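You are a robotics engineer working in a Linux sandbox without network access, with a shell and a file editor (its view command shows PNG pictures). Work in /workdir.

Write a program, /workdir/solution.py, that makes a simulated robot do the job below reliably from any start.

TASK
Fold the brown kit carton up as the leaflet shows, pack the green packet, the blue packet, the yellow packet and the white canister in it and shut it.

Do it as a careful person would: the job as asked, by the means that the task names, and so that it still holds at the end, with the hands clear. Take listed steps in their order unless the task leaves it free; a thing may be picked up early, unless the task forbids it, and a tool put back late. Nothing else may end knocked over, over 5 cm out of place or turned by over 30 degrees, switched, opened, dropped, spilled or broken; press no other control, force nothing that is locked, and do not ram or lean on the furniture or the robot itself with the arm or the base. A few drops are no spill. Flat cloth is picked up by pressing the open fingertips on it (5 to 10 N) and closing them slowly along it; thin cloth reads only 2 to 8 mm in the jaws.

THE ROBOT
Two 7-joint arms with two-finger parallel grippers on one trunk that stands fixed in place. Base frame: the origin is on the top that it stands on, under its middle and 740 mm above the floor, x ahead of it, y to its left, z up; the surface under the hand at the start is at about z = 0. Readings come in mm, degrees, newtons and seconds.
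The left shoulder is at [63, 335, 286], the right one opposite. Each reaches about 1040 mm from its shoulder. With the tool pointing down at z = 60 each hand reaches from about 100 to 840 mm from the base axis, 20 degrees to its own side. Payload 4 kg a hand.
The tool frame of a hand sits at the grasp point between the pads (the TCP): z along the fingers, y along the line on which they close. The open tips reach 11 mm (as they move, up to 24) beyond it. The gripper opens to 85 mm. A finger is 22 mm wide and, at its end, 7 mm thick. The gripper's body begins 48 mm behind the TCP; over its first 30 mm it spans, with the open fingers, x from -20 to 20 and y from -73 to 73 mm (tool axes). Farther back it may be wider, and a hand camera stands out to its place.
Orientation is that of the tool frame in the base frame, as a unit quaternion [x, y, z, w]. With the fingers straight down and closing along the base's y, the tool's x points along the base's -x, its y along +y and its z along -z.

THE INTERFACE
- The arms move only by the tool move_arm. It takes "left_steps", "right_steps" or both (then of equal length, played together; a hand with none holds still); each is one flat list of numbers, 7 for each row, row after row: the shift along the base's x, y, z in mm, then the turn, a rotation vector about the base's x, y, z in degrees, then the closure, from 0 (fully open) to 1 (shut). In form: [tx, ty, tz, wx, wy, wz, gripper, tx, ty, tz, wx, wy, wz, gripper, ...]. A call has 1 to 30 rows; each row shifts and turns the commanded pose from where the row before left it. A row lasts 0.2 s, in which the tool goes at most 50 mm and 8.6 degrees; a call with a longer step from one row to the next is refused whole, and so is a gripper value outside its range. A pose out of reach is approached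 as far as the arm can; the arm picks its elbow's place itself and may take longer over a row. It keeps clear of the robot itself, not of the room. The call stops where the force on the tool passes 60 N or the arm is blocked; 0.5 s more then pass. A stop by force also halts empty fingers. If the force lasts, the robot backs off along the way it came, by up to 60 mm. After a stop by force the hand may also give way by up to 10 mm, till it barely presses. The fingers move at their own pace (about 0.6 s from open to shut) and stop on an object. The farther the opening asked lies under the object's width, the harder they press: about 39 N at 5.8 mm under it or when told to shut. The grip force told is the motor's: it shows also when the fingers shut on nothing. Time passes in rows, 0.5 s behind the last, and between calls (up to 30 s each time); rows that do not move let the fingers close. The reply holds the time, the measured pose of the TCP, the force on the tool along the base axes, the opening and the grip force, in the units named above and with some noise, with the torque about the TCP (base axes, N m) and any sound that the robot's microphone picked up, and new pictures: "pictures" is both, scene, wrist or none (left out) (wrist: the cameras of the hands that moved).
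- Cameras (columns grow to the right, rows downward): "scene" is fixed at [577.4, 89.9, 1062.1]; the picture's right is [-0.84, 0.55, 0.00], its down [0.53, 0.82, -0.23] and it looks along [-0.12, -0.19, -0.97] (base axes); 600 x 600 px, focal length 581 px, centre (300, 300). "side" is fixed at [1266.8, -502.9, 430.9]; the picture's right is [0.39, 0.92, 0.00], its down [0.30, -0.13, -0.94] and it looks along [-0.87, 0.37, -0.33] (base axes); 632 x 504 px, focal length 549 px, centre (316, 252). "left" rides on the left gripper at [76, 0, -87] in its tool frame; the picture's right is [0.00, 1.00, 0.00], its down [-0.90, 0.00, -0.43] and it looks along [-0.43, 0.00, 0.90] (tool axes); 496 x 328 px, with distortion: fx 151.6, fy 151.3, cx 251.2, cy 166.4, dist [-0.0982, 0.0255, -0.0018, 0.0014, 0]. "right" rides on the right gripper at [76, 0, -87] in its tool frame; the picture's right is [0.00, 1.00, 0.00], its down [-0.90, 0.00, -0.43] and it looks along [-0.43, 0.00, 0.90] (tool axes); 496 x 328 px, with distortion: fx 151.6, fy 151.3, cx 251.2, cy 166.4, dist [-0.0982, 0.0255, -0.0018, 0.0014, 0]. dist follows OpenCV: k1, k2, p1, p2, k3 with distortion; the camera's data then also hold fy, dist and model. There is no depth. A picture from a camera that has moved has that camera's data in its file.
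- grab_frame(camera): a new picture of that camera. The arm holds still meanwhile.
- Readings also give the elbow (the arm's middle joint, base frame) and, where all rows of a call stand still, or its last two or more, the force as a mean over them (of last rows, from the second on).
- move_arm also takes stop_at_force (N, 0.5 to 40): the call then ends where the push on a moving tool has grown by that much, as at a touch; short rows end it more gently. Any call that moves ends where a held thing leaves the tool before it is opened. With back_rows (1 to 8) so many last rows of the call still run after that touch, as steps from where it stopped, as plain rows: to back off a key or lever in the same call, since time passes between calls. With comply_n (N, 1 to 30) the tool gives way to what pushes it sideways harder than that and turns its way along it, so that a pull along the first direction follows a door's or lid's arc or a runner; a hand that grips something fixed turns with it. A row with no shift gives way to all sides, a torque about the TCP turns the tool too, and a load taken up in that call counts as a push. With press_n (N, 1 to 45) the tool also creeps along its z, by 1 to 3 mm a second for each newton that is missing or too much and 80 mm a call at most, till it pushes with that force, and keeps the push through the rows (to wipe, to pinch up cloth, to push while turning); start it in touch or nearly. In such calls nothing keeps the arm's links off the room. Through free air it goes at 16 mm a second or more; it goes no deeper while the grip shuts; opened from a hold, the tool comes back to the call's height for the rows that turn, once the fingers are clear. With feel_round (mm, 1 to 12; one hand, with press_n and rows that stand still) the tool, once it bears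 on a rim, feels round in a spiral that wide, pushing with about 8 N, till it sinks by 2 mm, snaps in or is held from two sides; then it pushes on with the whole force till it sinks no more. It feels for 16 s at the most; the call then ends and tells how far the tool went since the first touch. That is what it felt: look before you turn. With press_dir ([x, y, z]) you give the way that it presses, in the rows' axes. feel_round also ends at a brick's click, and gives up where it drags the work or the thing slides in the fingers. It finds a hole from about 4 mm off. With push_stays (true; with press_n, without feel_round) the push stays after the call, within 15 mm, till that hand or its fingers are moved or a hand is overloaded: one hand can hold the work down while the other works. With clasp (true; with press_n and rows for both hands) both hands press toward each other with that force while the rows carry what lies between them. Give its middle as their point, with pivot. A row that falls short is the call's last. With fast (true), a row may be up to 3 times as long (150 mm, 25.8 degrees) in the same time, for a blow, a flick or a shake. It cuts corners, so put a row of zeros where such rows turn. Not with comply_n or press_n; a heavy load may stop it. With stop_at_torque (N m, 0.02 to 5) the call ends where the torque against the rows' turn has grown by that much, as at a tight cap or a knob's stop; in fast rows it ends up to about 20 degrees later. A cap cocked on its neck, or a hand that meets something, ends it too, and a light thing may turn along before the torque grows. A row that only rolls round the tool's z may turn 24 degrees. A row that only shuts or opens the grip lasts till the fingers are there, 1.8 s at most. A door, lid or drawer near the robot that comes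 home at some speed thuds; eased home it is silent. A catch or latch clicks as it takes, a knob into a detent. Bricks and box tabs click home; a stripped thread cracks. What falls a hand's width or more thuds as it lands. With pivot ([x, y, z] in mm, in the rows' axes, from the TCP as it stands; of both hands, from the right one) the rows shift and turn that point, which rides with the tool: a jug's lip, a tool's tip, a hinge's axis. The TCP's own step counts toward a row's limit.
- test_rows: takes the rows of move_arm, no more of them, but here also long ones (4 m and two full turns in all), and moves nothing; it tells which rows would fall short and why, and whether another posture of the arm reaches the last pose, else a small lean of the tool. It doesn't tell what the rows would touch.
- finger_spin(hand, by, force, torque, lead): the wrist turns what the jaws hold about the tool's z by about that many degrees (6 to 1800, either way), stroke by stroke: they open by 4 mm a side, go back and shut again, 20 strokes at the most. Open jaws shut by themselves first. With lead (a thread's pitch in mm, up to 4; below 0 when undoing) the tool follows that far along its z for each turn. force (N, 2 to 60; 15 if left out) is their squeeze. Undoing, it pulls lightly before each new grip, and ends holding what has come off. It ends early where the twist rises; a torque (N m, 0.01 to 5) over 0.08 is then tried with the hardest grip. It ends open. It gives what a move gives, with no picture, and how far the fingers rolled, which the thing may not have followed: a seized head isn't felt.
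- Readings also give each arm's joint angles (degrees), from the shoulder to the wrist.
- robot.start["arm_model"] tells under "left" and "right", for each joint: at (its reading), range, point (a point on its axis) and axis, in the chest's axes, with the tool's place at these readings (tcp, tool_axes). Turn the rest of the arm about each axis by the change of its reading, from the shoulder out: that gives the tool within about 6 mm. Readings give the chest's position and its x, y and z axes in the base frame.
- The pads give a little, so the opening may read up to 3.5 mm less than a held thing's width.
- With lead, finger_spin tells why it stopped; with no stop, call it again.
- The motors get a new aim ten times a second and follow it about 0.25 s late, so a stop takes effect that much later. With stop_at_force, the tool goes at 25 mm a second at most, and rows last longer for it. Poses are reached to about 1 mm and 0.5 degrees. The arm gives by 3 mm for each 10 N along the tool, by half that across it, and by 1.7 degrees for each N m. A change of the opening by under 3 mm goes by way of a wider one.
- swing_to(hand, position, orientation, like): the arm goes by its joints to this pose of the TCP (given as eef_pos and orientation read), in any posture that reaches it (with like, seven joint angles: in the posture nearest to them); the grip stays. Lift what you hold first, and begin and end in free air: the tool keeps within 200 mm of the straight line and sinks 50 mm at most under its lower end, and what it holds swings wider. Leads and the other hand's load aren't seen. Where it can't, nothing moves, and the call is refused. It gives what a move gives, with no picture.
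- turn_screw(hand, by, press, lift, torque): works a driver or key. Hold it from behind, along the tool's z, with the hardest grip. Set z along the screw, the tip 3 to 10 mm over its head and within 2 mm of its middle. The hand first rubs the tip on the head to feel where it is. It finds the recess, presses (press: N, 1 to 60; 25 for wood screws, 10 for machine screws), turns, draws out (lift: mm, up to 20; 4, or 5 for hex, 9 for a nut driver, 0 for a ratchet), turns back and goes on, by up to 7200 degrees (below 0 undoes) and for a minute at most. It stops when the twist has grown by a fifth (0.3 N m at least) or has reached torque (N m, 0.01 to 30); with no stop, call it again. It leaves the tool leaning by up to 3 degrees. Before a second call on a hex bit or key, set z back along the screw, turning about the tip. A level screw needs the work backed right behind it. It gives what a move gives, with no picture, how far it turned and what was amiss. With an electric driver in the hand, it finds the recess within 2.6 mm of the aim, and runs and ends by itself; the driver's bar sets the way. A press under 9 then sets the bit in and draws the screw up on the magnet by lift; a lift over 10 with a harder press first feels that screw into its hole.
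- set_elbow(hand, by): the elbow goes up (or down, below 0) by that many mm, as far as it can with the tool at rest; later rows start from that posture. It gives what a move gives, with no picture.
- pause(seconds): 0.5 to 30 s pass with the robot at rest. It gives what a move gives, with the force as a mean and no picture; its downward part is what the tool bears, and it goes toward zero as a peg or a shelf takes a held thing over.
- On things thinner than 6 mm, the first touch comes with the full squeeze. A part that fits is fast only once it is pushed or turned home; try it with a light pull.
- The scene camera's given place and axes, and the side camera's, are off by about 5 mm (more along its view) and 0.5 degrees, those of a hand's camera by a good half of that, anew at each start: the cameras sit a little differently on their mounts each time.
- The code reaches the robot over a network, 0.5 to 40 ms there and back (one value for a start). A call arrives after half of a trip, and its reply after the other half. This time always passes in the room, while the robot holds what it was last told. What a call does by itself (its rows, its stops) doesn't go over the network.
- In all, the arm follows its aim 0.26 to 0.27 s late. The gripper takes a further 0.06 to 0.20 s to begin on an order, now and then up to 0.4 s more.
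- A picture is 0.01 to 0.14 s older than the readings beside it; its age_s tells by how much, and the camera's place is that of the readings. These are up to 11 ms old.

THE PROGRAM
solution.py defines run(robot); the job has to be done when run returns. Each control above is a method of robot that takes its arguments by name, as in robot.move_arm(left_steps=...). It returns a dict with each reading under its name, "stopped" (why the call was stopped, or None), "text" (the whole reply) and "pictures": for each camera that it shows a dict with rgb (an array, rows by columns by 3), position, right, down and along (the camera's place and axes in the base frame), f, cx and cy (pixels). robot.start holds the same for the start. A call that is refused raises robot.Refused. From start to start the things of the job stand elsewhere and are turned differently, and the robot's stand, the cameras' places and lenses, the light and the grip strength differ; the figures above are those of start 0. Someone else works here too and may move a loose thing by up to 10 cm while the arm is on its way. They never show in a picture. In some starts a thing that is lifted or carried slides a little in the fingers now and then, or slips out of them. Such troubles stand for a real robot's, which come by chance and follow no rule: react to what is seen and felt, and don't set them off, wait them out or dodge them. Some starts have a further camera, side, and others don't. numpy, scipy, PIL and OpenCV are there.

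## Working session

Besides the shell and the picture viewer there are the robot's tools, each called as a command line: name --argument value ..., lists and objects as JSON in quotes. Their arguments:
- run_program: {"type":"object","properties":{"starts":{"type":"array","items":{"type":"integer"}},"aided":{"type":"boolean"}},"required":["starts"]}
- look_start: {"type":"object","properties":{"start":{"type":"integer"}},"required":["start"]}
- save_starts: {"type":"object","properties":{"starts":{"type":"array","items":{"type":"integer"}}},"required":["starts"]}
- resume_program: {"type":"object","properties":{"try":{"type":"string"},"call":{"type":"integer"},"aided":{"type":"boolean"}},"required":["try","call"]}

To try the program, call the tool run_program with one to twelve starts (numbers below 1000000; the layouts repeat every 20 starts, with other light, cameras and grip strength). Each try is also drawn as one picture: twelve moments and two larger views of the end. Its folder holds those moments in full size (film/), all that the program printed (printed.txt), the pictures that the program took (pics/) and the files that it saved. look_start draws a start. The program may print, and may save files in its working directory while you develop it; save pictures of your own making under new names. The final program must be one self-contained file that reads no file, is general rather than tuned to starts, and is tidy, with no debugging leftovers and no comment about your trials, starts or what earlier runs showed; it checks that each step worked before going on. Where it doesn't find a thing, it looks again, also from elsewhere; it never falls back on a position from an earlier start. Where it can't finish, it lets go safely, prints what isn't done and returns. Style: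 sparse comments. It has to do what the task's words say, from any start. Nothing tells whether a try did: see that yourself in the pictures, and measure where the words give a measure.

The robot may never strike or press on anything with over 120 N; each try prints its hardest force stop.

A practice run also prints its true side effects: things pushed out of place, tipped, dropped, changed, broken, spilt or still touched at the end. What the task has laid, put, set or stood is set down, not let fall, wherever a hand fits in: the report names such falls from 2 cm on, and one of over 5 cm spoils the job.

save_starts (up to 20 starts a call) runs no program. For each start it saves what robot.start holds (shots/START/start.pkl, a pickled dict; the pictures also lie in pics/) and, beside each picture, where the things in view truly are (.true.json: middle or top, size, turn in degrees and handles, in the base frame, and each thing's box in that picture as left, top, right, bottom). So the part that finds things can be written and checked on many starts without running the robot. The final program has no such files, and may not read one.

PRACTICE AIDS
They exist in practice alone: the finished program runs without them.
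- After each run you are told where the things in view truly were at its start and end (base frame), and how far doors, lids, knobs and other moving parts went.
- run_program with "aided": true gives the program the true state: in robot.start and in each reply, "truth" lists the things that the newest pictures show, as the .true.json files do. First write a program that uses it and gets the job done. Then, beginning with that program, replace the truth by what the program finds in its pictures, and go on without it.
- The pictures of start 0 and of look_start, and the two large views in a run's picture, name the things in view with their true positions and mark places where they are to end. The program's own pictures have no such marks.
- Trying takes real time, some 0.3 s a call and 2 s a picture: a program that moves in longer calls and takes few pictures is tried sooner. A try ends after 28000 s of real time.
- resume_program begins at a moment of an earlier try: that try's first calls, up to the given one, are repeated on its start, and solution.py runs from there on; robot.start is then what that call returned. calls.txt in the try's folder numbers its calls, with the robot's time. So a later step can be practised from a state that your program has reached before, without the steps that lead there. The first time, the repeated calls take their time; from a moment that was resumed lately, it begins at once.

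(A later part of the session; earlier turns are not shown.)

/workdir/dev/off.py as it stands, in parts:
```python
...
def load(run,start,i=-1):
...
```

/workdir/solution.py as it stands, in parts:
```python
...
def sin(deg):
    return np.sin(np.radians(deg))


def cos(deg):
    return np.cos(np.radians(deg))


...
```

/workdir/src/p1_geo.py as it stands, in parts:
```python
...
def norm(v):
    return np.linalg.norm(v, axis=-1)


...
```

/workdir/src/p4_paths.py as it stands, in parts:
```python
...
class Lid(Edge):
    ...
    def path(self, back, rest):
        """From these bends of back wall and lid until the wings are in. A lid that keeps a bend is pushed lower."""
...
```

run_program --starts '[500,501,502,503,504,505,506,507,508,509,510,511]'

```text
start 500: the program ran to its end; ended at 1099 s after 591 calls; force stops 0; side effects: none; picture: runs/061_start500/film.png
truly, at the start (base frame, mm): brown kit carton middle [366.0, -76.0, 2.0], turned 119.0 degrees; green packet middle [631.0, -161.0, 9.0], turned -58.0 degrees; brown kit carton inside top [365.0, -77.0, 3.0], turned 119.0 degrees; blue packet middle [534.0, -259.0, 9.0], turned -150.0 degrees; yellow packet middle [137.0, 8.0, 9.0], turned -48.0 degrees; white canister middle [191.0, 129.0, 9.0], turned -45.0 degrees; carton leaflet middle [444.0, -523.0, 133.0], turned 140.0 degrees; brown kit carton right front ear middle [396.0, 73.0, 2.0], turned to -0.0 degrees (shut 90.0, open 0.0); brown kit carton inner wall middle [499.0, -3.0, 2.0], turned to -0.0 degrees (shut 90.0, open 0.0); brown kit carton wall top middle [475.0, -16.0, 2.0], turned to -0.0 degrees (shut 90.0, open 0.0); brown kit carton front wall middle [451.0, -30.0, 2.0], turned to -0.0 degrees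 (shut 90.0, open 0.0); brown kit carton right side middle [310.0, 26.0, 2.0], turned to 0.0 degrees (shut 90.0, open 0.0); brown kit carton left back ear middle [338.0, -224.0, 2.0], turned to 0.0 degrees (shut 90.0, open 0.0); brown kit carton left side middle [422.0, -178.0, 2.0], turned to 0.0 degrees (shut 90.0, open 0.0); brown kit carton left front ear middle [508.0, -131.0, 2.0], turned to -0.0 degrees (shut 90.0, open 0.0); brown kit carton left lid wing middle [251.0, -260.0, 2.0], turned to 0.0 degrees (shut 90.0, open 0.0)
truly, at the end (base frame, mm): brown kit carton middle [374.0, -153.0, 2.0], turned -30.0 degrees; carton leaflet middle [444.0, -523.0, 133.0], turned 140.0 degrees
truly, parts that move: brown kit carton right front ear turns from 90 (shut) to 0 (open) degrees: -0 at the start, -19.5 to 154.7 on the way, 89.6 at the end; brown kit carton inner wall turns from 90 (shut) to 0 (open) degrees: -0 at the start, -0.9 to 108.8 on the way, 97.9 at the end; brown kit carton wall top turns from 90 (shut) to 0 (open) degrees: -0 at the start, -0.1 to 97.5 on the way, 81.3 at the end; brown kit carton front wall turns from 90 (shut) to 0 (open) degrees: -0 at the start, -0 to 91.5 on the way, 89.5 at the end; brown kit carton right side turns from 90 (shut) to 0 (open) degrees: 0 at the start, 0 to 143.1 on the way, 89.2 at the end; brown kit carton left back ear turns from 90 (shut) to 0 (open) degrees: 0 at the start, -13.3 to 154.9 on the way, 89.5 at the end; brown kit carton left side turns from 90 (shut) to 0 (open) degrees: 0 at the start, 0 to 141 on the way, 88.9 at the end; brown kit carton left front ear turns from 90 (shut) to 0 (open) degrees: -0 at the start, -13.3 to 153.2 on the way, 89.6 at the end
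Setback: the jaws did not get the white canister alone
The carton is folded, packed and shut.

start 501: the program ran to its end; ended at 1105 s after 577 calls; force stops 0; side effects: none; picture: runs/061_start501/film.png
truly, at the start (base frame, mm): brown kit carton middle [340.0, -9.0, 2.0], turned 149.0 degrees; green packet middle [499.0, -160.0, 9.0], turned 100.0 degrees; brown kit carton inside top [339.0, -10.0, 3.0], turned 149.0 degrees; blue packet middle [413.0, -251.0, 9.0], turned 84.0 degrees; yellow packet middle [169.0, 115.0, 9.0], turned 28.0 degrees; white canister middle [66.0, 56.0, 9.0], turned 82.0 degrees; brown kit carton inner wall middle [419.0, 121.0, 2.0], turned to -0.0 degrees (shut 90.0, open 0.0); brown kit carton wall top middle [405.0, 97.0, 2.0], turned to -0.0 degrees (shut 90.0, open 0.0); brown kit carton left front ear middle [490.0, 14.0, 2.0], turned to -0.0 degrees (shut 90.0, open 0.0); brown kit carton front wall middle [390.0, 74.0, 2.0], turned to -0.0 degrees (shut 90.0, open 0.0); brown kit carton left side middle [439.0, -69.0, 2.0], turned to 0.0 degrees (shut 90.0, open 0.0); brown kit carton right front ear middle [292.0, 135.0, 2.0], turned to -0.0 degrees (shut 90.0, open 0.0); carton leaflet middle [424.0, -530.0, 133.0], turned 145.0 degrees; brown kit carton left lid wing middle [331.0, -226.0, 2.0], turned to 0.0 degrees (shut 90.0, open 0.0); brown kit carton left back ear middle [389.0, -151.0, 2.0], turned to 0.0 degrees (shut 90.0, open 0.0); brown kit carton right side middle [241.0, 52.0, 2.0], turned to 0.0 degrees (shut 90.0, open 0.0)
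truly, at the end (base frame, mm): carton leaflet middle [424.0, -530.0, 133.0], turned 145.0 degrees; brown kit carton wall top middle [301.0, -250.0, 51.0], turned to 83.7 degrees (shut 90.0, open 0.0)
truly, parts that move: brown kit carton inner wall turns from 90 (shut) to 0 (open) degrees: -0 at the start, -0.7 to 108.5 on the way, 95.4 at the end; brown kit carton wall top turns from 90 (shut) to 0 (open) degrees: -0 at the start, -0.1 to 97.6 on the way, 83.7 at the end; brown kit carton left front ear turns from 90 (shut) to 0 (open) degrees: -0 at the start, -7.1 to 153.5 on the way, 89.6 at the end; brown kit carton front wall turns from 90 (shut) to 0 (open) degrees: -0 at the start, -0 to 92.1 on the way, 89.4 at the end; brown kit carton left side turns from 90 (shut) to 0 (open) degrees: 0 at the start, 0 to 138 on the way, 88.9 at the end; brown kit carton right front ear turns from 90 (shut) to 0 (open) degrees: -0 at the start, -14 to 153.4 on the way, 89.6 at the end; brown kit carton left lid wing turns from 90 (shut) to 0 (open) degrees: 0 at the start, 0 to 146.7 on the way, 87.7 at the end; brown kit carton left back ear turns from 90 (shut) to 0 (open) degrees: 0 at the start, -7.1 to 155.1 on the way, 89.5 at the end
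The carton is folded, packed and shut.

start 502: the program ran to its end; ended at 1083 s after 582 calls; force stops 0; side effects: none; picture: runs/061_start502/film.png
truly, at the start (base frame, mm): brown kit carton middle [309.0, -87.0, 2.0], turned 148.0 degrees; green packet middle [452.0, -313.0, 9.0], turned -57.0 degrees; brown kit carton inside top [309.0, -89.0, 3.0], turned 148.0 degrees; blue packet middle [507.0, -225.0, 9.0], turned 122.0 degrees; yellow packet middle [103.0, -10.0, 9.0], turned 89.0 degrees; white canister middle [46.0, 105.0, 9.0], turned 161.0 degrees; brown kit carton left back ear middle [357.0, -230.0, 2.0], turned to 0.0 degrees (shut 90.0, open 0.0); brown kit carton left front ear middle [459.0, -66.0, 2.0], turned to -0.0 degrees (shut 90.0, open 0.0); brown kit carton left lid wing middle [298.0, -305.0, 2.0], turned to 0.0 degrees (shut 90.0, open 0.0); brown kit carton inner wall middle [390.0, 41.0, 2.0], turned to -0.0 degrees (shut 90.0, open 0.0); brown kit carton wall top middle [375.0, 18.0, 2.0], turned to -0.0 degrees (shut 90.0, open 0.0); brown kit carton left side middle [408.0, -149.0, 2.0], turned to 0.0 degrees (shut 90.0, open 0.0); brown kit carton front wall middle [360.0, -6.0, 2.0], turned to -0.0 degrees (shut 90.0, open 0.0); brown kit carton back wall middle [258.0, -169.0, 2.0], turned to -0.0 degrees (shut 90.0, open 0.0); brown kit carton lid middle [210.0, -246.0, 2.0], turned to -0.0 degrees (shut 90.0, open 0.0); brown kit carton lid flap middle [165.0, -320.0, 2.0], turned to 0.0 degrees (shut 90.0, open 0.0)
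truly, at the end (base frame, mm): brown kit carton middle [300.0, -228.0, 2.0], turned -30.0 degrees; carton leaflet middle [411.0, -635.0, 133.0], turned 141.0 degrees; brown kit carton wall top middle [266.0, -288.0, 51.0], turned to 85.6 degrees (shut 90.0, open 0.0); brown kit carton front wall middle [265.0, -291.0, 26.0], turned to 89.4 degrees (shut 90.0, open 0.0); brown kit carton inner wall middle [268.0, -285.0, 27.0], turned to 93.7 degrees (shut 90.0, open 0.0); brown kit carton right lid wing middle [379.0, -268.0, 31.0], turned to 87.8 degrees (shut 90.0, open 0.0); brown kit carton right side middle [380.0, -274.0, 26.0], turned to 89.4 degrees (shut 90.0, open 0.0)
truly, parts that move: brown kit carton left back ear turns from 90 (shut) to 0 (open) degrees: 0 at the start, -10.1 to 154.3 on the way, 89.4 at the end; brown kit carton left front ear turns from 90 (shut) to 0 (open) degrees: -0 at the start, -10.1 to 152.6 on the way, 89.6 at the end; brown kit carton left lid wing turns from 90 (shut) to 0 (open) degrees: 0 at the start, 0 to 145.8 on the way, 87.8 at the end; brown kit carton inner wall turns from 90 (shut) to 0 (open) degrees: -0 at the start, -0.7 to 110.6 on the way, 93.7 at the end; brown kit carton wall top turns from 90 (shut) to 0 (open) degrees: -0 at the start, -0 to 98 on the way, 85.6 at the end; brown kit carton left side turns from 90 (shut) to 0 (open) degrees: 0 at the start, 0 to 139.4 on the way, 89 at the end; brown kit carton front wall turns from 90 (shut) to 0 (open) degrees: -0 at the start, -0 to 91.6 on the way, 89.4 at the end; brown kit carton back wall turns from 90 (shut) to 0 (open) degrees: -0 at the start, -0.1 to 90.5 on the way, 87.5 at the end
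The carton is folded, packed and shut.

start 503: the program ran to its end; ended at 1362 s after 725 calls; force stops 0; side effects: none; picture: runs/061_start503/film.png
truly, at the start (base frame, mm): brown kit carton middle [258.0, -338.0, 2.0], turned 62.0 degrees; green packet middle [324.0, -636.0, 9.0], turned -26.0 degrees; brown kit carton inside top [257.0, -337.0, 3.0], turned 62.0 degrees; blue packet middle [168.0, -624.0, 9.0], turned 34.0 degrees; yellow packet middle [324.0, -75.0, 9.0], turned -64.0 degrees; white canister middle [308.0, -170.0, 9.0], turned -74.0 degrees; carton leaflet middle [-7.0, -706.0, 133.0], turned 93.0 degrees; brown kit carton left front ear middle [289.0, -486.0, 2.0], turned to -0.0 degrees (shut 90.0, open 0.0); brown kit carton left side middle [203.0, -440.0, 2.0], turned to 0.0 degrees (shut 90.0, open 0.0)
truly, at the end (base frame, mm): brown kit carton inside top [409.0, 72.0, 3.0], turned 179.0 degrees
truly, parts that move: brown kit carton left front ear turns from 90 (shut) to 0 (open) degrees: -0 at the start, -14.8 to 152.6 on the way, 89.6 at the end; brown kit carton left side turns from 90 (shut) to 0 (open) degrees: 0 at the start, 0 to 141.6 on the way, 89.2 at the end; brown kit carton inner wall turns from 90 (shut) to 0 (open) degrees: -0 at the start, -0.9 to 107.7 on the way, 98.7 at the end; brown kit carton wall top turns from 90 (shut) to 0 (open) degrees: -0 at the start, -0 to 97.9 on the way, 80.4 at the end; brown kit carton front wall turns from 90 (shut) to 0 (open) degrees: -0 at the start, -0.1 to 91.4 on the way, 89.5 at the end; brown kit carton left back ear turns from 90 (shut) to 0 (open) degrees: 0 at the start, -14.7 to 151.6 on the way, 89.5 at the end; brown kit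 carton right front ear turns from 90 (shut) to 0 (open) degrees: -0 at the start, -13.3 to 152.9 on the way, 89.6 at the end; brown kit carton right side turns from 90 (shut) to 0 (open) degrees: 0 at the start, 0 to 140.9 on the way, 88.8 at the end
Setback: the jaws did not get the white canister alone
The carton is folded, packed and shut.

start 504: the program ran to its end; ended at 1302 s after 701 calls; force stops 0; side effects: none; picture: runs/061_start504/film.png
truly, at the start (base frame, mm): brown kit carton middle [237.0, -229.0, 2.0], turned 59.0 degrees; green packet middle [311.0, -458.0, 9.0], turned -121.0 degrees; brown kit carton inside top [236.0, -228.0, 3.0], turned 59.0 degrees; blue packet middle [177.0, -436.0, 9.0], turned -70.0 degrees; yellow packet middle [297.0, -19.0, 9.0], turned 155.0 degrees; white canister middle [273.0, 42.0, 9.0], turned 87.0 degrees; brown kit carton inner wall middle [367.0, -307.0, 2.0], turned to -0.0 degrees (shut 90.0, open 0.0); brown kit carton wall top middle [344.0, -293.0, 2.0], turned to -0.0 degrees (shut 90.0, open 0.0); brown kit carton left front ear middle [261.0, -379.0, 2.0], turned to -0.0 degrees (shut 90.0, open 0.0); brown kit carton front wall middle [320.0, -279.0, 2.0], turned to -0.0 degrees (shut 90.0, open 0.0); brown kit carton right front ear middle [380.0, -180.0, 2.0], turned to -0.0 degrees (shut 90.0, open 0.0); brown kit carton left side middle [178.0, -329.0, 2.0], turned to 0.0 degrees (shut 90.0, open 0.0); brown kit carton right side middle [297.0, -130.0, 2.0], turned to 0.0 degrees (shut 90.0, open 0.0); brown kit carton left back ear middle [96.0, -280.0, 2.0], turned to 0.0 degrees (shut 90.0, open 0.0); brown kit carton right back ear middle [215.0, -81.0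, 2.0], turned to 0.0 degrees (shut 90.0, open 0.0); brown kit carton back wall middle [155.0, -180.0, 2.0], turned to -0.0 degrees (shut 90.0, open 0.0)
truly, at the end (base frame, mm): brown kit carton inside top [298.0, 231.0, 3.0], turned -151.0 degrees; brown kit carton wall top middle [263.0, 292.0, 51.0], turned to 88.0 degrees (shut 90.0, open 0.0); brown kit carton front wall middle [262.0, 295.0, 26.0], turned to 89.4 degrees (shut 90.0, open 0.0); brown kit carton inner wall middle [265.0, 288.0, 27.0], turned to 91.2 degrees (shut 90.0, open 0.0); brown kit carton left side middle [377.0, 277.0, 26.0], turned to 89.3 degrees (shut 90.0, open 0.0)
truly, parts that move: brown kit carton inner wall turns from 90 (shut) to 0 (open) degrees: -0 at the start, -0.7 to 109.6 on the way, 91.2 at the end; brown kit carton wall top turns from 90 (shut) to 0 (open) degrees: -0 at the start, -0 to 97.7 on the way, 88 at the end; brown kit carton left front ear turns from 90 (shut) to 0 (open) degrees: -0 at the start, -17.4 to 154.5 on the way, 89.6 at the end; brown kit carton front wall turns from 90 (shut) to 0 (open) degrees: -0 at the start, -0.1 to 91.4 on the way, 89.4 at the end; brown kit carton right front ear turns from 90 (shut) to 0 (open) degrees: -0 at the start, -14 to 153.1 on the way, 89.6 at the end; brown kit carton left side turns from 90 (shut) to 0 (open) degrees: 0 at the start, 0 to 142.3 on the way, 89.3 at the end; brown kit carton right side turns from 90 (shut) to 0 (open) degrees: 0 at the start, 0 to 141.3 on the way, 89.2 at the end; brown kit carton left back ear turns from 90 (shut) to 0 (open) degrees: 0 at the start, -17.4 to 152.2 on the way, 89.4 at the end
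The carton is folded, packed and shut.

start 505: the program ran to its end; ended at 1154 s after 610 calls; force stops 0; side effects: none; picture: runs/061_start505/film.png
truly, at the start (base frame, mm): brown kit carton middle [388.0, -31.0, 2.0], turned 125.0 degrees; green packet middle [617.0, -205.0, 9.0], turned -68.0 degrees; brown kit carton inside top [387.0, -32.0, 3.0], turned 125.0 degrees; blue packet middle [517.0, -229.0, 9.0], turned 106.0 degrees; yellow packet middle [218.0, 76.0, 9.0], turned 153.0 degrees; white canister middle [260.0, 126.0, 9.0], turned 79.0 degrees; brown kit carton right front ear middle [402.0, 120.0, 2.0], turned to -0.0 degrees (shut 90.0, open 0.0); carton leaflet middle [493.0, -473.0, 133.0], turned 145.0 degrees; brown kit carton wall top middle [491.0, 39.0, 2.0], turned to -0.0 degrees (shut 90.0, open 0.0); brown kit carton inner wall middle [513.0, 55.0, 2.0], turned to -0.0 degrees (shut 90.0, open 0.0); brown kit carton front wall middle [468.0, 24.0, 2.0], turned to -0.0 degrees (shut 90.0, open 0.0); brown kit carton left back ear middle [376.0, -181.0, 2.0], turned to 0.0 degrees (shut 90.0, open 0.0); brown kit carton left side middle [455.0, -127.0, 2.0], turned to 0.0 degrees (shut 90.0, open 0.0); brown kit carton right side middle [322.0, 64.0, 2.0], turned to 0.0 degrees (shut 90.0, open 0.0); brown kit carton left lid wing middle [292.0, -226.0, 2.0], turned to 0.0 degrees (shut 90.0, open 0.0); brown kit carton left front ear middle [535.0, -71.0, 2.0], turned to -0.0 degrees (shut 90.0, open 0.0)
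truly, at the end (base frame, mm): brown kit carton middle [526.0, -14.0, 2.0], turned 106.0 degrees; brown kit carton inside top [524.0, -15.0, 3.0], turned 106.0 degrees; carton leaflet middle [493.0, -473.0, 133.0], turned 145.0 degrees
truly, parts that move: brown kit carton right front ear turns from 90 (shut) to 0 (open) degrees: -0 at the start, -17.3 to 153.2 on the way, 89.6 at the end; brown kit carton wall top turns from 90 (shut) to 0 (open) degrees: -0 at the start, -0 to 95.1 on the way, 81.1 at the end; brown kit carton inner wall turns from 90 (shut) to 0 (open) degrees: -0 at the start, -0.7 to 102 on the way, 97.9 at the end; brown kit carton front wall turns from 90 (shut) to 0 (open) degrees: -0 at the start, -0 to 91.2 on the way, 89.5 at the end; brown kit carton left back ear turns from 90 (shut) to 0 (open) degrees: 0 at the start, -13.1 to 152.8 on the way, 89.6 at the end; brown kit carton left side turns from 90 (shut) to 0 (open) degrees: 0 at the start, 0 to 140.8 on the way, 89.2 at the end; brown kit carton right side turns from 90 (shut) to 0 (open) degrees: 0 at the start, 0 to 142.3 on the way, 88.9 at the end; brown kit carton left lid wing turns from 90 (shut) to 0 (open) degrees: 0 at the start, 0 to 150.1 on the way, 87.7 at the end
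The carton is folded, packed and shut.

start 506: the program ran to its end; ended at 1156 s after 599 calls; force stops 0; side effects: none; picture: runs/061_start506/film.png
truly, at the start (base frame, mm): brown kit carton middle [297.0, 15.0, 2.0], turned 109.0 degrees; green packet middle [456.0, -156.0, 9.0], turned -123.0 degrees; brown kit carton inside top [296.0, 15.0, 3.0], turned 109.0 degrees; blue packet middle [533.0, -280.0, 9.0], turned -40.0 degrees; yellow packet middle [183.0, 273.0, 9.0], turned 96.0 degrees; white canister middle [53.0, 113.0, 9.0], turned -24.0 degrees; brown kit carton inner wall middle [441.0, 63.0, 2.0], turned to -0.0 degrees (shut 90.0, open 0.0); brown kit carton right front ear middle [352.0, 156.0, 2.0], turned to -0.0 degrees (shut 90.0, open 0.0); brown kit carton wall top middle [415.0, 55.0, 2.0], turned to -0.0 degrees (shut 90.0, open 0.0); carton leaflet middle [406.0, -489.0, 133.0], turned 140.0 degrees; brown kit carton front wall middle [388.0, 46.0, 2.0], turned to -0.0 degrees (shut 90.0, open 0.0); brown kit carton left front ear middle [427.0, -64.0, 2.0], turned to -0.0 degrees (shut 90.0, open 0.0); brown kit carton left side middle [334.0, -95.0, 2.0], turned to 0.0 degrees (shut 90.0, open 0.0); brown kit carton right side middle [260.0, 125.0, 2.0], turned to 0.0 degrees (shut 90.0, open 0.0); brown kit carton left back ear middle [243.0, -125.0, 2.0], turned to 0.0 degrees (shut 90.0, open 0.0); brown kit carton right back ear middle [169.0, 94.0, 2.0], turned to 0.0 degrees (shut 90.0, open 0.0)
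truly, at the end (base frame, mm): brown kit carton inside top [303.0, 148.0, 3.0], turned -136.0 degrees; carton leaflet middle [406.0, -489.0, 133.0], turned 140.0 degrees
truly, parts that move: brown kit carton inner wall turns from 90 (shut) to 0 (open) degrees: -0 at the start, -1 to 107.4 on the way, 95 at the end; brown kit carton right front ear turns from 90 (shut) to 0 (open) degrees: -0 at the start, -18.5 to 154 on the way, 89.6 at the end; brown kit carton wall top turns from 90 (shut) to 0 (open) degrees: -0 at the start, -0.1 to 98 on the way, 84.1 at the end; brown kit carton front wall turns from 90 (shut) to 0 (open) degrees: -0 at the start, -0 to 91.3 on the way, 89.4 at the end; brown kit carton left front ear turns from 90 (shut) to 0 (open) degrees: -0 at the start, -13.9 to 153.1 on the way, 89.6 at the end; brown kit carton left side turns from 90 (shut) to 0 (open) degrees: 0 at the start, 0 to 141.2 on the way, 89.3 at the end; brown kit carton right side turns from 90 (shut) to 0 (open) degrees: 0 at the start, 0 to 142.7 on the way, 88.9 at the end; brown kit carton left back ear turns from 90 (shut) to 0 (open) degrees: 0 at the start, -13.8 to 154.4 on the way, 89.5 at the end
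The carton is folded, packed and shut.

start 507: the program ran to its end; ended at 1093 s after 552 calls; force stops 0; side effects: none; picture: runs/061_start507/film.png
truly, at the start (base frame, mm): brown kit carton middle [297.0, 30.0, 2.0], turned 99.0 degrees; green packet middle [519.0, -215.0, 9.0], turned 43.0 degrees; brown kit carton inside top [295.0, 29.0, 3.0], turned 99.0 degrees; blue packet middle [426.0, -195.0, 9.0], turned 167.0 degrees; yellow packet middle [24.0, 166.0, 9.0], turned -107.0 degrees; white canister middle [162.0, 194.0, 9.0], turned 119.0 degrees; brown kit carton right front ear middle [376.0, 159.0, 2.0], turned to -0.0 degrees (shut 90.0, open 0.0); brown kit carton inner wall middle [446.0, 52.0, 2.0], turned to -0.0 degrees (shut 90.0, open 0.0); brown kit carton wall top middle [419.0, 48.0, 2.0], turned to -0.0 degrees (shut 90.0, open 0.0); brown kit carton front wall middle [392.0, 44.0, 2.0], turned to -0.0 degrees (shut 90.0, open 0.0); brown kit carton left front ear middle [410.0, -70.0, 2.0], turned to -0.0 degrees (shut 90.0, open 0.0); brown kit carton right side middle [279.0, 144.0, 2.0], turned to 0.0 degrees (shut 90.0, open 0.0); brown kit carton left side middle [314.0, -85.0, 2.0], turned to 0.0 degrees (shut 90.0, open 0.0); brown kit carton right back ear middle [185.0, 130.0, 2.0], turned to 0.0 degrees (shut 90.0, open 0.0); brown kit carton left back ear middle [219.0, -100.0, 2.0], turned to 0.0 degrees (shut 90.0, open 0.0); brown kit carton back wall middle [201.0, 15.0, 2.0], turned to -0.0 degrees (shut 90.0, open 0.0)
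truly, at the end (base frame, mm): carton leaflet middle [393.0, -473.0, 133.0], turned 145.0 degrees
truly, parts that move: brown kit carton right front ear turns from 90 (shut) to 0 (open) degrees: -0 at the start, -13.9 to 152.6 on the way, 89.6 at the end; brown kit carton inner wall turns from 90 (shut) to 0 (open) degrees: -0 at the start, -0.9 to 110.2 on the way, 96.3 at the end; brown kit carton wall top turns from 90 (shut) to 0 (open) degrees: -0 at the start, -0.1 to 97.7 on the way, 82.8 at the end; brown kit carton front wall turns from 90 (shut) to 0 (open) degrees: -0 at the start, -0 to 91.8 on the way, 89.4 at the end; brown kit carton left front ear turns from 90 (shut) to 0 (open) degrees: -0 at the start, -14.3 to 151.9 on the way, 89.6 at the end; brown kit carton right side turns from 90 (shut) to 0 (open) degrees: 0 at the start, 0 to 141.2 on the way, 88.9 at the end; brown kit carton left side turns from 90 (shut) to 0 (open) degrees: 0 at the start, 0 to 141.4 on the way, 89.3 at the end; brown kit carton right back ear turns from 90 (shut) to 0 (open) degrees: 0 at the start, -13.9 to 151.8 on the way, 89.4 at the end
The carton is folded, packed and shut.

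start 508: the program ran to its end; ended at 1092 s after 581 calls; force stops 0; side effects: none; picture: runs/061_start508/film.png
truly, at the start (base frame, mm): brown kit carton middle [346.0, -87.0, 2.0], turned 154.0 degrees; green packet middle [596.0, -289.0, 9.0], turned -178.0 degrees; brown kit carton inside top [346.0, -89.0, 3.0], turned 154.0 degrees; blue packet middle [491.0, -235.0, 9.0], turned 179.0 degrees; yellow packet middle [187.0, 56.0, 9.0], turned -107.0 degrees; white canister middle [236.0, 234.0, 9.0], turned 126.0 degrees; brown kit carton inner wall middle [413.0, 49.0, 2.0], turned to -0.0 degrees (shut 90.0, open 0.0); brown kit carton wall top middle [401.0, 24.0, 2.0], turned to -0.0 degrees (shut 90.0, open 0.0); brown kit carton left back ear middle [408.0, -224.0, 2.0], turned to 0.0 degrees (shut 90.0, open 0.0); brown kit carton front wall middle [389.0, -1.0, 2.0], turned to -0.0 degrees (shut 90.0, open 0.0); brown kit carton left front ear middle [494.0, -51.0, 2.0], turned to -0.0 degrees (shut 90.0, open 0.0); carton leaflet middle [478.0, -550.0, 133.0], turned 151.0 degrees; brown kit carton left lid wing middle [357.0, -305.0, 2.0], turned to 0.0 degrees (shut 90.0, open 0.0); brown kit carton left side middle [451.0, -139.0, 2.0], turned to 0.0 degrees (shut 90.0, open 0.0); brown kit carton right front ear middle [285.0, 51.0, 2.0], turned to -0.0 degrees (shut 90.0, open 0.0); brown kit carton right side middle [242.0, -36.0, 2.0], turned to 0.0 degrees (shut 90.0, open 0.0)
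truly, at the end (base frame, mm): brown kit carton inside top [303.0, -188.0, 3.0], turned -45.0 degrees; carton leaflet middle [478.0, -550.0, 133.0], turned 151.0 degrees; brown kit carton wall top middle [253.0, -237.0, 51.0], turned to 80.9 degrees (shut 90.0, open 0.0)
truly, parts that move: brown kit carton inner wall turns from 90 (shut) to 0 (open) degrees: -0 at the start, -0.6 to 109.1 on the way, 98.1 at the end; brown kit carton wall top turns from 90 (shut) to 0 (open) degrees: -0 at the start, -0.1 to 97.9 on the way, 80.9 at the end; brown kit carton left back ear turns from 90 (shut) to 0 (open) degrees: 0 at the start, -7.8 to 154.3 on the way, 89.5 at the end; brown kit carton front wall turns from 90 (shut) to 0 (open) degrees: -0 at the start, -0 to 91.5 on the way, 89.5 at the end; brown kit carton left front ear turns from 90 (shut) to 0 (open) degrees: -0 at the start, -7.9 to 153 on the way, 89.6 at the end; brown kit carton left lid wing turns from 90 (shut) to 0 (open) degrees: 0 at the start, 0 to 146.1 on the way, 87.8 at the end; brown kit carton left side turns from 90 (shut) to 0 (open) degrees: 0 at the start, 0 to 138.3 on the way, 88.9 at the end; brown kit carton right front ear turns from 90 (shut) to 0 (open) degrees: -0 at the start, -17.9 to 152.3 on the way, 89.6 at the end
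Setback: the jaws did not get the blue packet alone
The carton is folded, packed and shut.

start 509: the program ran to its end; ended at 1137 s after 627 calls; force stops 0; side effects: none; picture: runs/061_start509/film.png
truly, at the start (base frame, mm): brown kit carton middle [360.0, -290.0, 2.0], turned 54.0 degrees; green packet middle [288.0, -477.0, 9.0], turned 46.0 degrees; brown kit carton inside top [359.0, -289.0, 3.0], turned 54.0 degrees; blue packet middle [336.0, -653.0, 9.0], turned -40.0 degrees; yellow packet middle [392.0, -20.0, 9.0], turned -35.0 degrees; white canister middle [326.0, -39.0, 9.0], turned 170.0 degrees; brown kit carton left front ear middle [371.0, -441.0, 2.0], turned to -0.0 degrees (shut 90.0, open 0.0); brown kit carton inner wall middle [483.0, -379.0, 2.0], turned to -0.0 degrees (shut 90.0, open 0.0); brown kit carton wall top middle [461.0, -363.0, 2.0], turned to -0.0 degrees (shut 90.0, open 0.0); brown kit carton front wall middle [438.0, -347.0, 2.0], turned to -0.0 degrees (shut 90.0, open 0.0); brown kit carton right back ear middle [351.0, -140.0, 2.0], turned to 0.0 degrees (shut 90.0, open 0.0); brown kit carton right lid wing middle [268.0, -93.0, 2.0], turned to 0.0 degrees (shut 90.0, open 0.0); brown kit carton left side middle [292.0, -384.0, 2.0], turned to 0.0 degrees (shut 90.0, open 0.0); brown kit carton right side middle [429.0, -196.0, 2.0], turned to 0.0 degrees (shut 90.0, open 0.0); brown kit carton right front ear middle [507.0, -254.0, 2.0], turned to -0.0 degrees (shut 90.0, open 0.0); brown kit carton lid middle [209.0, -180.0, 2.0], turned to -0.0 degrees (shut 90.0, open 0.0)
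truly, at the end (base frame, mm): brown kit carton inside top [414.0, -152.0, 3.0], turned -15.0 degrees; carton leaflet middle [73.0, -752.0, 133.0], turned 104.0 degrees
truly, parts that move: brown kit carton left front ear turns from 90 (shut) to 0 (open) degrees: -0 at the start, -13.1 to 153.6 on the way, 89.6 at the end; brown kit carton inner wall turns from 90 (shut) to 0 (open) degrees: -0 at the start, -0.8 to 107.7 on the way, 98.8 at the end; brown kit carton wall top turns from 90 (shut) to 0 (open) degrees: -0 at the start, -0 to 96.5 on the way, 80.3 at the end; brown kit carton front wall turns from 90 (shut) to 0 (open) degrees: -0 at the start, -0 to 91.8 on the way, 89.5 at the end; brown kit carton right back ear turns from 90 (shut) to 0 (open) degrees: 0 at the start, -11.5 to 153.1 on the way, 89.4 at the end; brown kit carton right lid wing turns from 90 (shut) to 0 (open) degrees: 0 at the start, 0 to 146.5 on the way, 87.7 at the end; brown kit carton left side turns from 90 (shut) to 0 (open) degrees: 0 at the start, 0 to 140.9 on the way, 88.8 at the end; brown kit carton right side turns from 90 (shut) to 0 (open) degrees: 0 at the start, 0 to 140.1 on the way, 89.2 at the end
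Setback: the jaws did not get the green packet alone
The carton is folded, packed and shut.

start 510: the program ran to its end; ended at 1229 s after 640 calls; force stops 0; side effects: none; picture: runs/061_start510/film.png
truly, at the start (base frame, mm): brown kit carton middle [252.0, -12.0, 2.0], turned -96.0 degrees; green packet middle [184.0, 211.0, 9.0], turned -64.0 degrees; brown kit carton inside top [254.0, -12.0, 3.0], turned -96.0 degrees; blue packet middle [295.0, 233.0, 9.0], turned -148.0 degrees; yellow packet middle [165.0, -237.0, 9.0], turned -78.0 degrees; white canister middle [256.0, -218.0, 9.0], turned 127.0 degrees; brown kit carton left lid wing middle [452.0, 74.0, 2.0], turned to 0.0 degrees (shut 90.0, open 0.0); brown kit carton left back ear middle [359.0, 94.0, 2.0], turned to 0.0 degrees (shut 90.0, open 0.0); carton leaflet middle [488.0, 373.0, 133.0], turned -80.0 degrees; brown kit carton right lid wing middle [431.0, -136.0, 2.0], turned to 0.0 degrees (shut 90.0, open 0.0); brown kit carton right back ear middle [336.0, -137.0, 2.0], turned to 0.0 degrees (shut 90.0, open 0.0); brown kit carton lid middle [439.0, -30.0, 2.0], turned to -0.0 degrees (shut 90.0, open 0.0); brown kit carton left side middle [263.0, 103.0, 2.0], turned to 0.0 degrees (shut 90.0, open 0.0); brown kit carton back wall middle [348.0, -22.0, 2.0], turned to -0.0 degrees (shut 90.0, open 0.0); brown kit carton lid flap middle [525.0, -39.0, 2.0], turned to 0.0 degrees (shut 90.0, open 0.0); brown kit carton right side middle [241.0, -128.0, 2.0], turned to 0.0 degrees (shut 90.0, open 0.0)
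truly, at the end (base frame, mm): carton leaflet middle [488.0, 373.0, 133.0], turned -80.0 degrees
truly, parts that move: brown kit carton left lid wing turns from 90 (shut) to 0 (open) degrees: 0 at the start, 0 to 149.1 on the way, 87.8 at the end; brown kit carton left back ear turns from 90 (shut) to 0 (open) degrees: 0 at the start, -12.7 to 153.9 on the way, 89.5 at the end; brown kit carton right lid wing turns from 90 (shut) to 0 (open) degrees: 0 at the start, 0 to 148.6 on the way, 87.8 at the end; brown kit carton right back ear turns from 90 (shut) to 0 (open) degrees: 0 at the start, -14 to 154.3 on the way, 89.5 at the end; brown kit carton lid turns from 90 (shut) to 0 (open) degrees: -0 at the start, -0.4 to 93.1 on the way, 93.1 at the end; brown kit carton left side turns from 90 (shut) to 0 (open) degrees: 0 at the start, 0 to 140.7 on the way, 88.9 at the end; brown kit carton back wall turns from 90 (shut) to 0 (open) degrees: -0 at the start, -0.1 to 90.5 on the way, 87.4 at the end; brown kit carton lid flap turns from 90 (shut) to 0 (open) degrees: 0 at the start, 0 to 102.6 on the way, 86.6 at the end
Setback: the jaws did not get the yellow packet alone
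Setback: the yellow packet slipped out
The carton is folded, packed and shut.

start 511: the program ran to its end; ended at 1189 s after 610 calls; force stops 0; side effects: none; picture: runs/061_start511/film.png
truly, at the start (base frame, mm): brown kit carton middle [223.0, 7.0, 2.0], turned -86.0 degrees; green packet middle [125.0, 209.0, 9.0], turned -167.0 degrees; brown kit carton inside top [225.0, 7.0, 3.0], turned -86.0 degrees; blue packet middle [221.0, 277.0, 9.0], turned 52.0 degrees; yellow packet middle [151.0, -233.0, 9.0], turned -96.0 degrees; white canister middle [338.0, -180.0, 9.0], turned -158.0 degrees; carton leaflet middle [437.0, 409.0, 133.0], turned -81.0 degrees; brown kit carton right lid wing middle [420.0, -86.0, 2.0], turned to 0.0 degrees (shut 90.0, open 0.0); brown kit carton left lid wing middle [406.0, 125.0, 2.0], turned to 0.0 degrees (shut 90.0, open 0.0); brown kit carton right back ear middle [326.0, -102.0, 2.0], turned to 0.0 degrees (shut 90.0, open 0.0); brown kit carton lid flap middle [496.0, 25.0, 2.0], turned to 0.0 degrees (shut 90.0, open 0.0); brown kit carton lid middle [410.0, 19.0, 2.0], turned to -0.0 degrees (shut 90.0, open 0.0); brown kit carton back wall middle [319.0, 13.0, 2.0], turned to -0.0 degrees (shut 90.0, open 0.0); brown kit carton right side middle [230.0, -109.0, 2.0], turned to 0.0 degrees (shut 90.0, open 0.0); brown kit carton left back ear middle [311.0, 129.0, 2.0], turned to 0.0 degrees (shut 90.0, open 0.0); brown kit carton right front ear middle [133.0, -115.0, 2.0], turned to -0.0 degrees (shut 90.0, open 0.0)
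truly, at the end (base frame, mm): carton leaflet middle [437.0, 409.0, 133.0], turned -81.0 degrees
truly, parts that move: brown kit carton right lid wing turns from 90 (shut) to 0 (open) degrees: 0 at the start, 0 to 151.1 on the way, 88.1 at the end; brown kit carton left lid wing turns from 90 (shut) to 0 (open) degrees: 0 at the start, 0 to 147.6 on the way, 87.7 at the end; brown kit carton right back ear turns from 90 (shut) to 0 (open) degrees: 0 at the start, -13.3 to 152.4 on the way, 89.4 at the end; brown kit carton lid flap turns from 90 (shut) to 0 (open) degrees: 0 at the start, 0 to 100.5 on the way, 86.9 at the end; brown kit carton lid turns from 90 (shut) to 0 (open) degrees: -0 at the start, -0.8 to 92.7 on the way, 92.7 at the end; brown kit carton back wall turns from 90 (shut) to 0 (open) degrees: -0 at the start, -0.1 to 90.5 on the way, 87.4 at the end; brown kit carton right side turns from 90 (shut) to 0 (open) degrees: 0 at the start, 0 to 140.9 on the way, 89.3 at the end; brown kit carton left back ear turns from 90 (shut) to 0 (open) degrees: 0 at the start, -11.1 to 153.5 on the way, 89.4 at the end
The carton is folded, packed and shut.
```

```bash
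cd /workdir; cat > dev/sheet.py <<'E'
"""sheet.py RUN: for each start the carton packed (scene) and shut (scene + best other camera)."""
import sys,glob,json,os,re,numpy as np,cv2
from PIL import Image,ImageDraw,ImageOps
def cam(f): return json.load(open(f[:-4]+'.json'))
def proj(c,p):
    d=np.array(p,float)-c['position']; l=np.array([d@c['right'],d@c['down'],d@c['along']])
    if l[2]<10: return None,1
    x,y=l[:2]/l[2]; r2=x*x+y*y; k=c.get('dist',[0]*5); s=1+k[0]*r2+k[1]*r2*r2
    return np.array([x*s*c['f']+c['cx'],y*s*c['f']+c['cy']]),c['f']/np.linalg.norm(l)
def centre(f):
    a=np.array(Image.open(f).convert('RGB')).astype(float); b=a/np.median(a.reshape(-1,3),0); b/=b.sum(2,keepdims=True)+1e-6
    m=((b[...,0]-b[...,2]>0.13)&(a.mean(2)>25)).astype(np.uint8); m=cv2.morphologyEx(m,cv2.MORPH_OPEN,np.ones((5,5)))
    n,l,st,ce=cv2.connectedComponentsWithStats(m); i=1+st[1:,4].argmax(); c=cam(f)
    r=np.array(c['along'])+np.array(c['right'])*(ce[i][0]-c['cx'])/c['f']+np.array(c['down'])*(ce[i][1]-c['cy'])/c['f']
    return np.array(c['position'])+r*(45-c['position'][2])/r[2]
def crop(f,p,half,S):
    uv,s=proj(cam(f),p)
    if uv is None: return Image.new('RGB',(S,S))
    h=half*s; im=Image.open(f).convert('RGB').crop([int(v) for v in (*(uv-h),*(uv+h))]).resize((S,S),Image.LANCZOS)
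    return ImageOps.autocontrast(im,preserve_tone=True)
ds=sorted(glob.glob(f'/workdir/runs/{int(sys.argv[1]):03d}_start*')); ds=[d for d in ds if len(sys.argv)<3 or d.split('start')[-1] in sys.argv[2:]]
S=250; W=Image.new('RGB',(S*6,S*((len(ds)+1)//2)))
for k,d in enumerate(ds):
    fs=sorted(glob.glob(d+'/pics/*.png'),key=lambda f:int(os.path.basename(f).split('_')[0])); sc=[f for f in fs if 'scene' in f]
    p=centre(sc[-1]); wr=[f for f in fs if re.search('left|right',os.path.basename(f))]
    over=[f for f in wr if np.linalg.norm(np.array(cam(f)['position'])[:2]-p[:2])<140 and cam(f)['position'][2]<260 and cam(f)['along'][2]<-0.6 and int(os.path.basename(f)[:-4].split('_')[0])<int(os.path.basename(sc[-3]).split('_')[0])-1]
    last=[f for f in fs[-4:] if 'scene' not in f]
    def good(f):
        uv,s=proj(cam(f),p); w,h=Image.open(f).size
        return s if uv is not None and 20<uv[0]<w-20 and 20<uv[1]<h*(1 if 'side' in f else .7)-10 else 0
    ims=[crop(over[-1] if over else sc[-3],p-(0,0,35),125,S),crop(sc[-1],p,130,S),crop(max(last,key=good),p-(0,0,15),135,S)]
    for i,im in enumerate(ims): W.paste(im,(S*(3*(k%2)+i),S*(k//2)))
    ImageDraw.Draw(W).text((S*3*(k%2)+3,S*(k//2)+3),d.split('start')[-1],fill=(255,255,0))
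W.save('/workdir/tmp/m.png')
E
python3 dev/sheet.py 61; for d in runs/061*; do ls $d/pics | grep -c side.png; done | tr '\n' ' '
```

```text
46 44 46 53 54 44 46 40 46 50 48 44 
```

View /workdir/tmp/m.png

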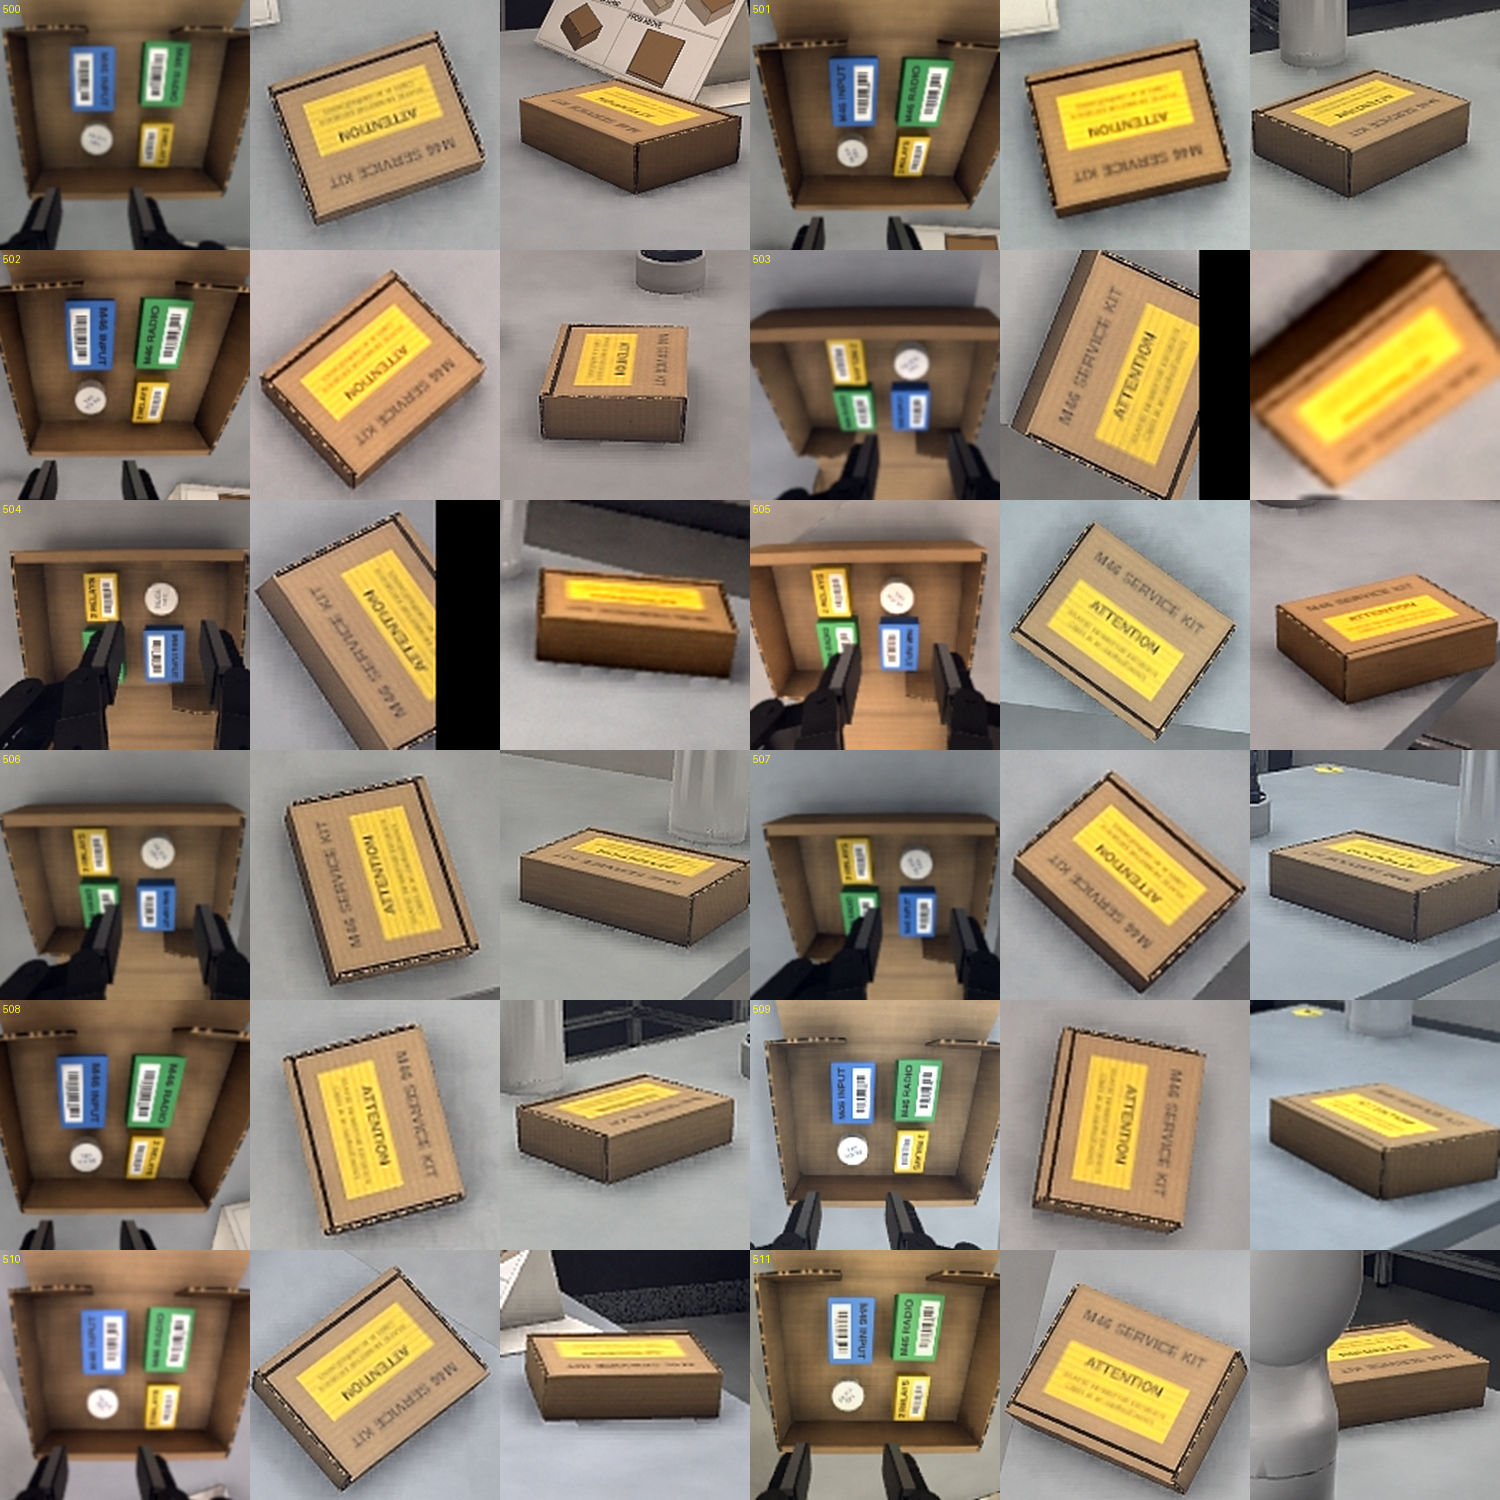

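```bash
cd /workdir; cp solution.py tmp/final_061.py; cat > tmp/v416.py <<'E'
import sys; sys.argv=['x','999']
exec(open('/workdir/dev/sheet.py').read().split('ds=sorted')[0])
d='/workdir/runs/060_start416/pics/'
yaw=np.radians(9.4); p=np.array([397+55*np.cos(yaw),1+55*np.sin(yaw),30])
fs=['315_scene','316_right','317_left','318_side','323_scene','324_side','326_scene','327_side','329_scene','330_side','337_scene','338_side','345_scene','348_side','379_scene','386_scene']
W=Image.new('RGB',(1520,1520))
for i,f in enumerate(fs):
    W.paste(crop(d+f+'.png',p,115,380),(i%4*380,i//4*380)); ImageDraw.Draw(W).text((i%4*380+3,i//4*380+3),f,fill=(255,255,0))
W.save('/workdir/tmp/m.png')
E
python3 tmp/v416.py
```

```text
(no output)
```

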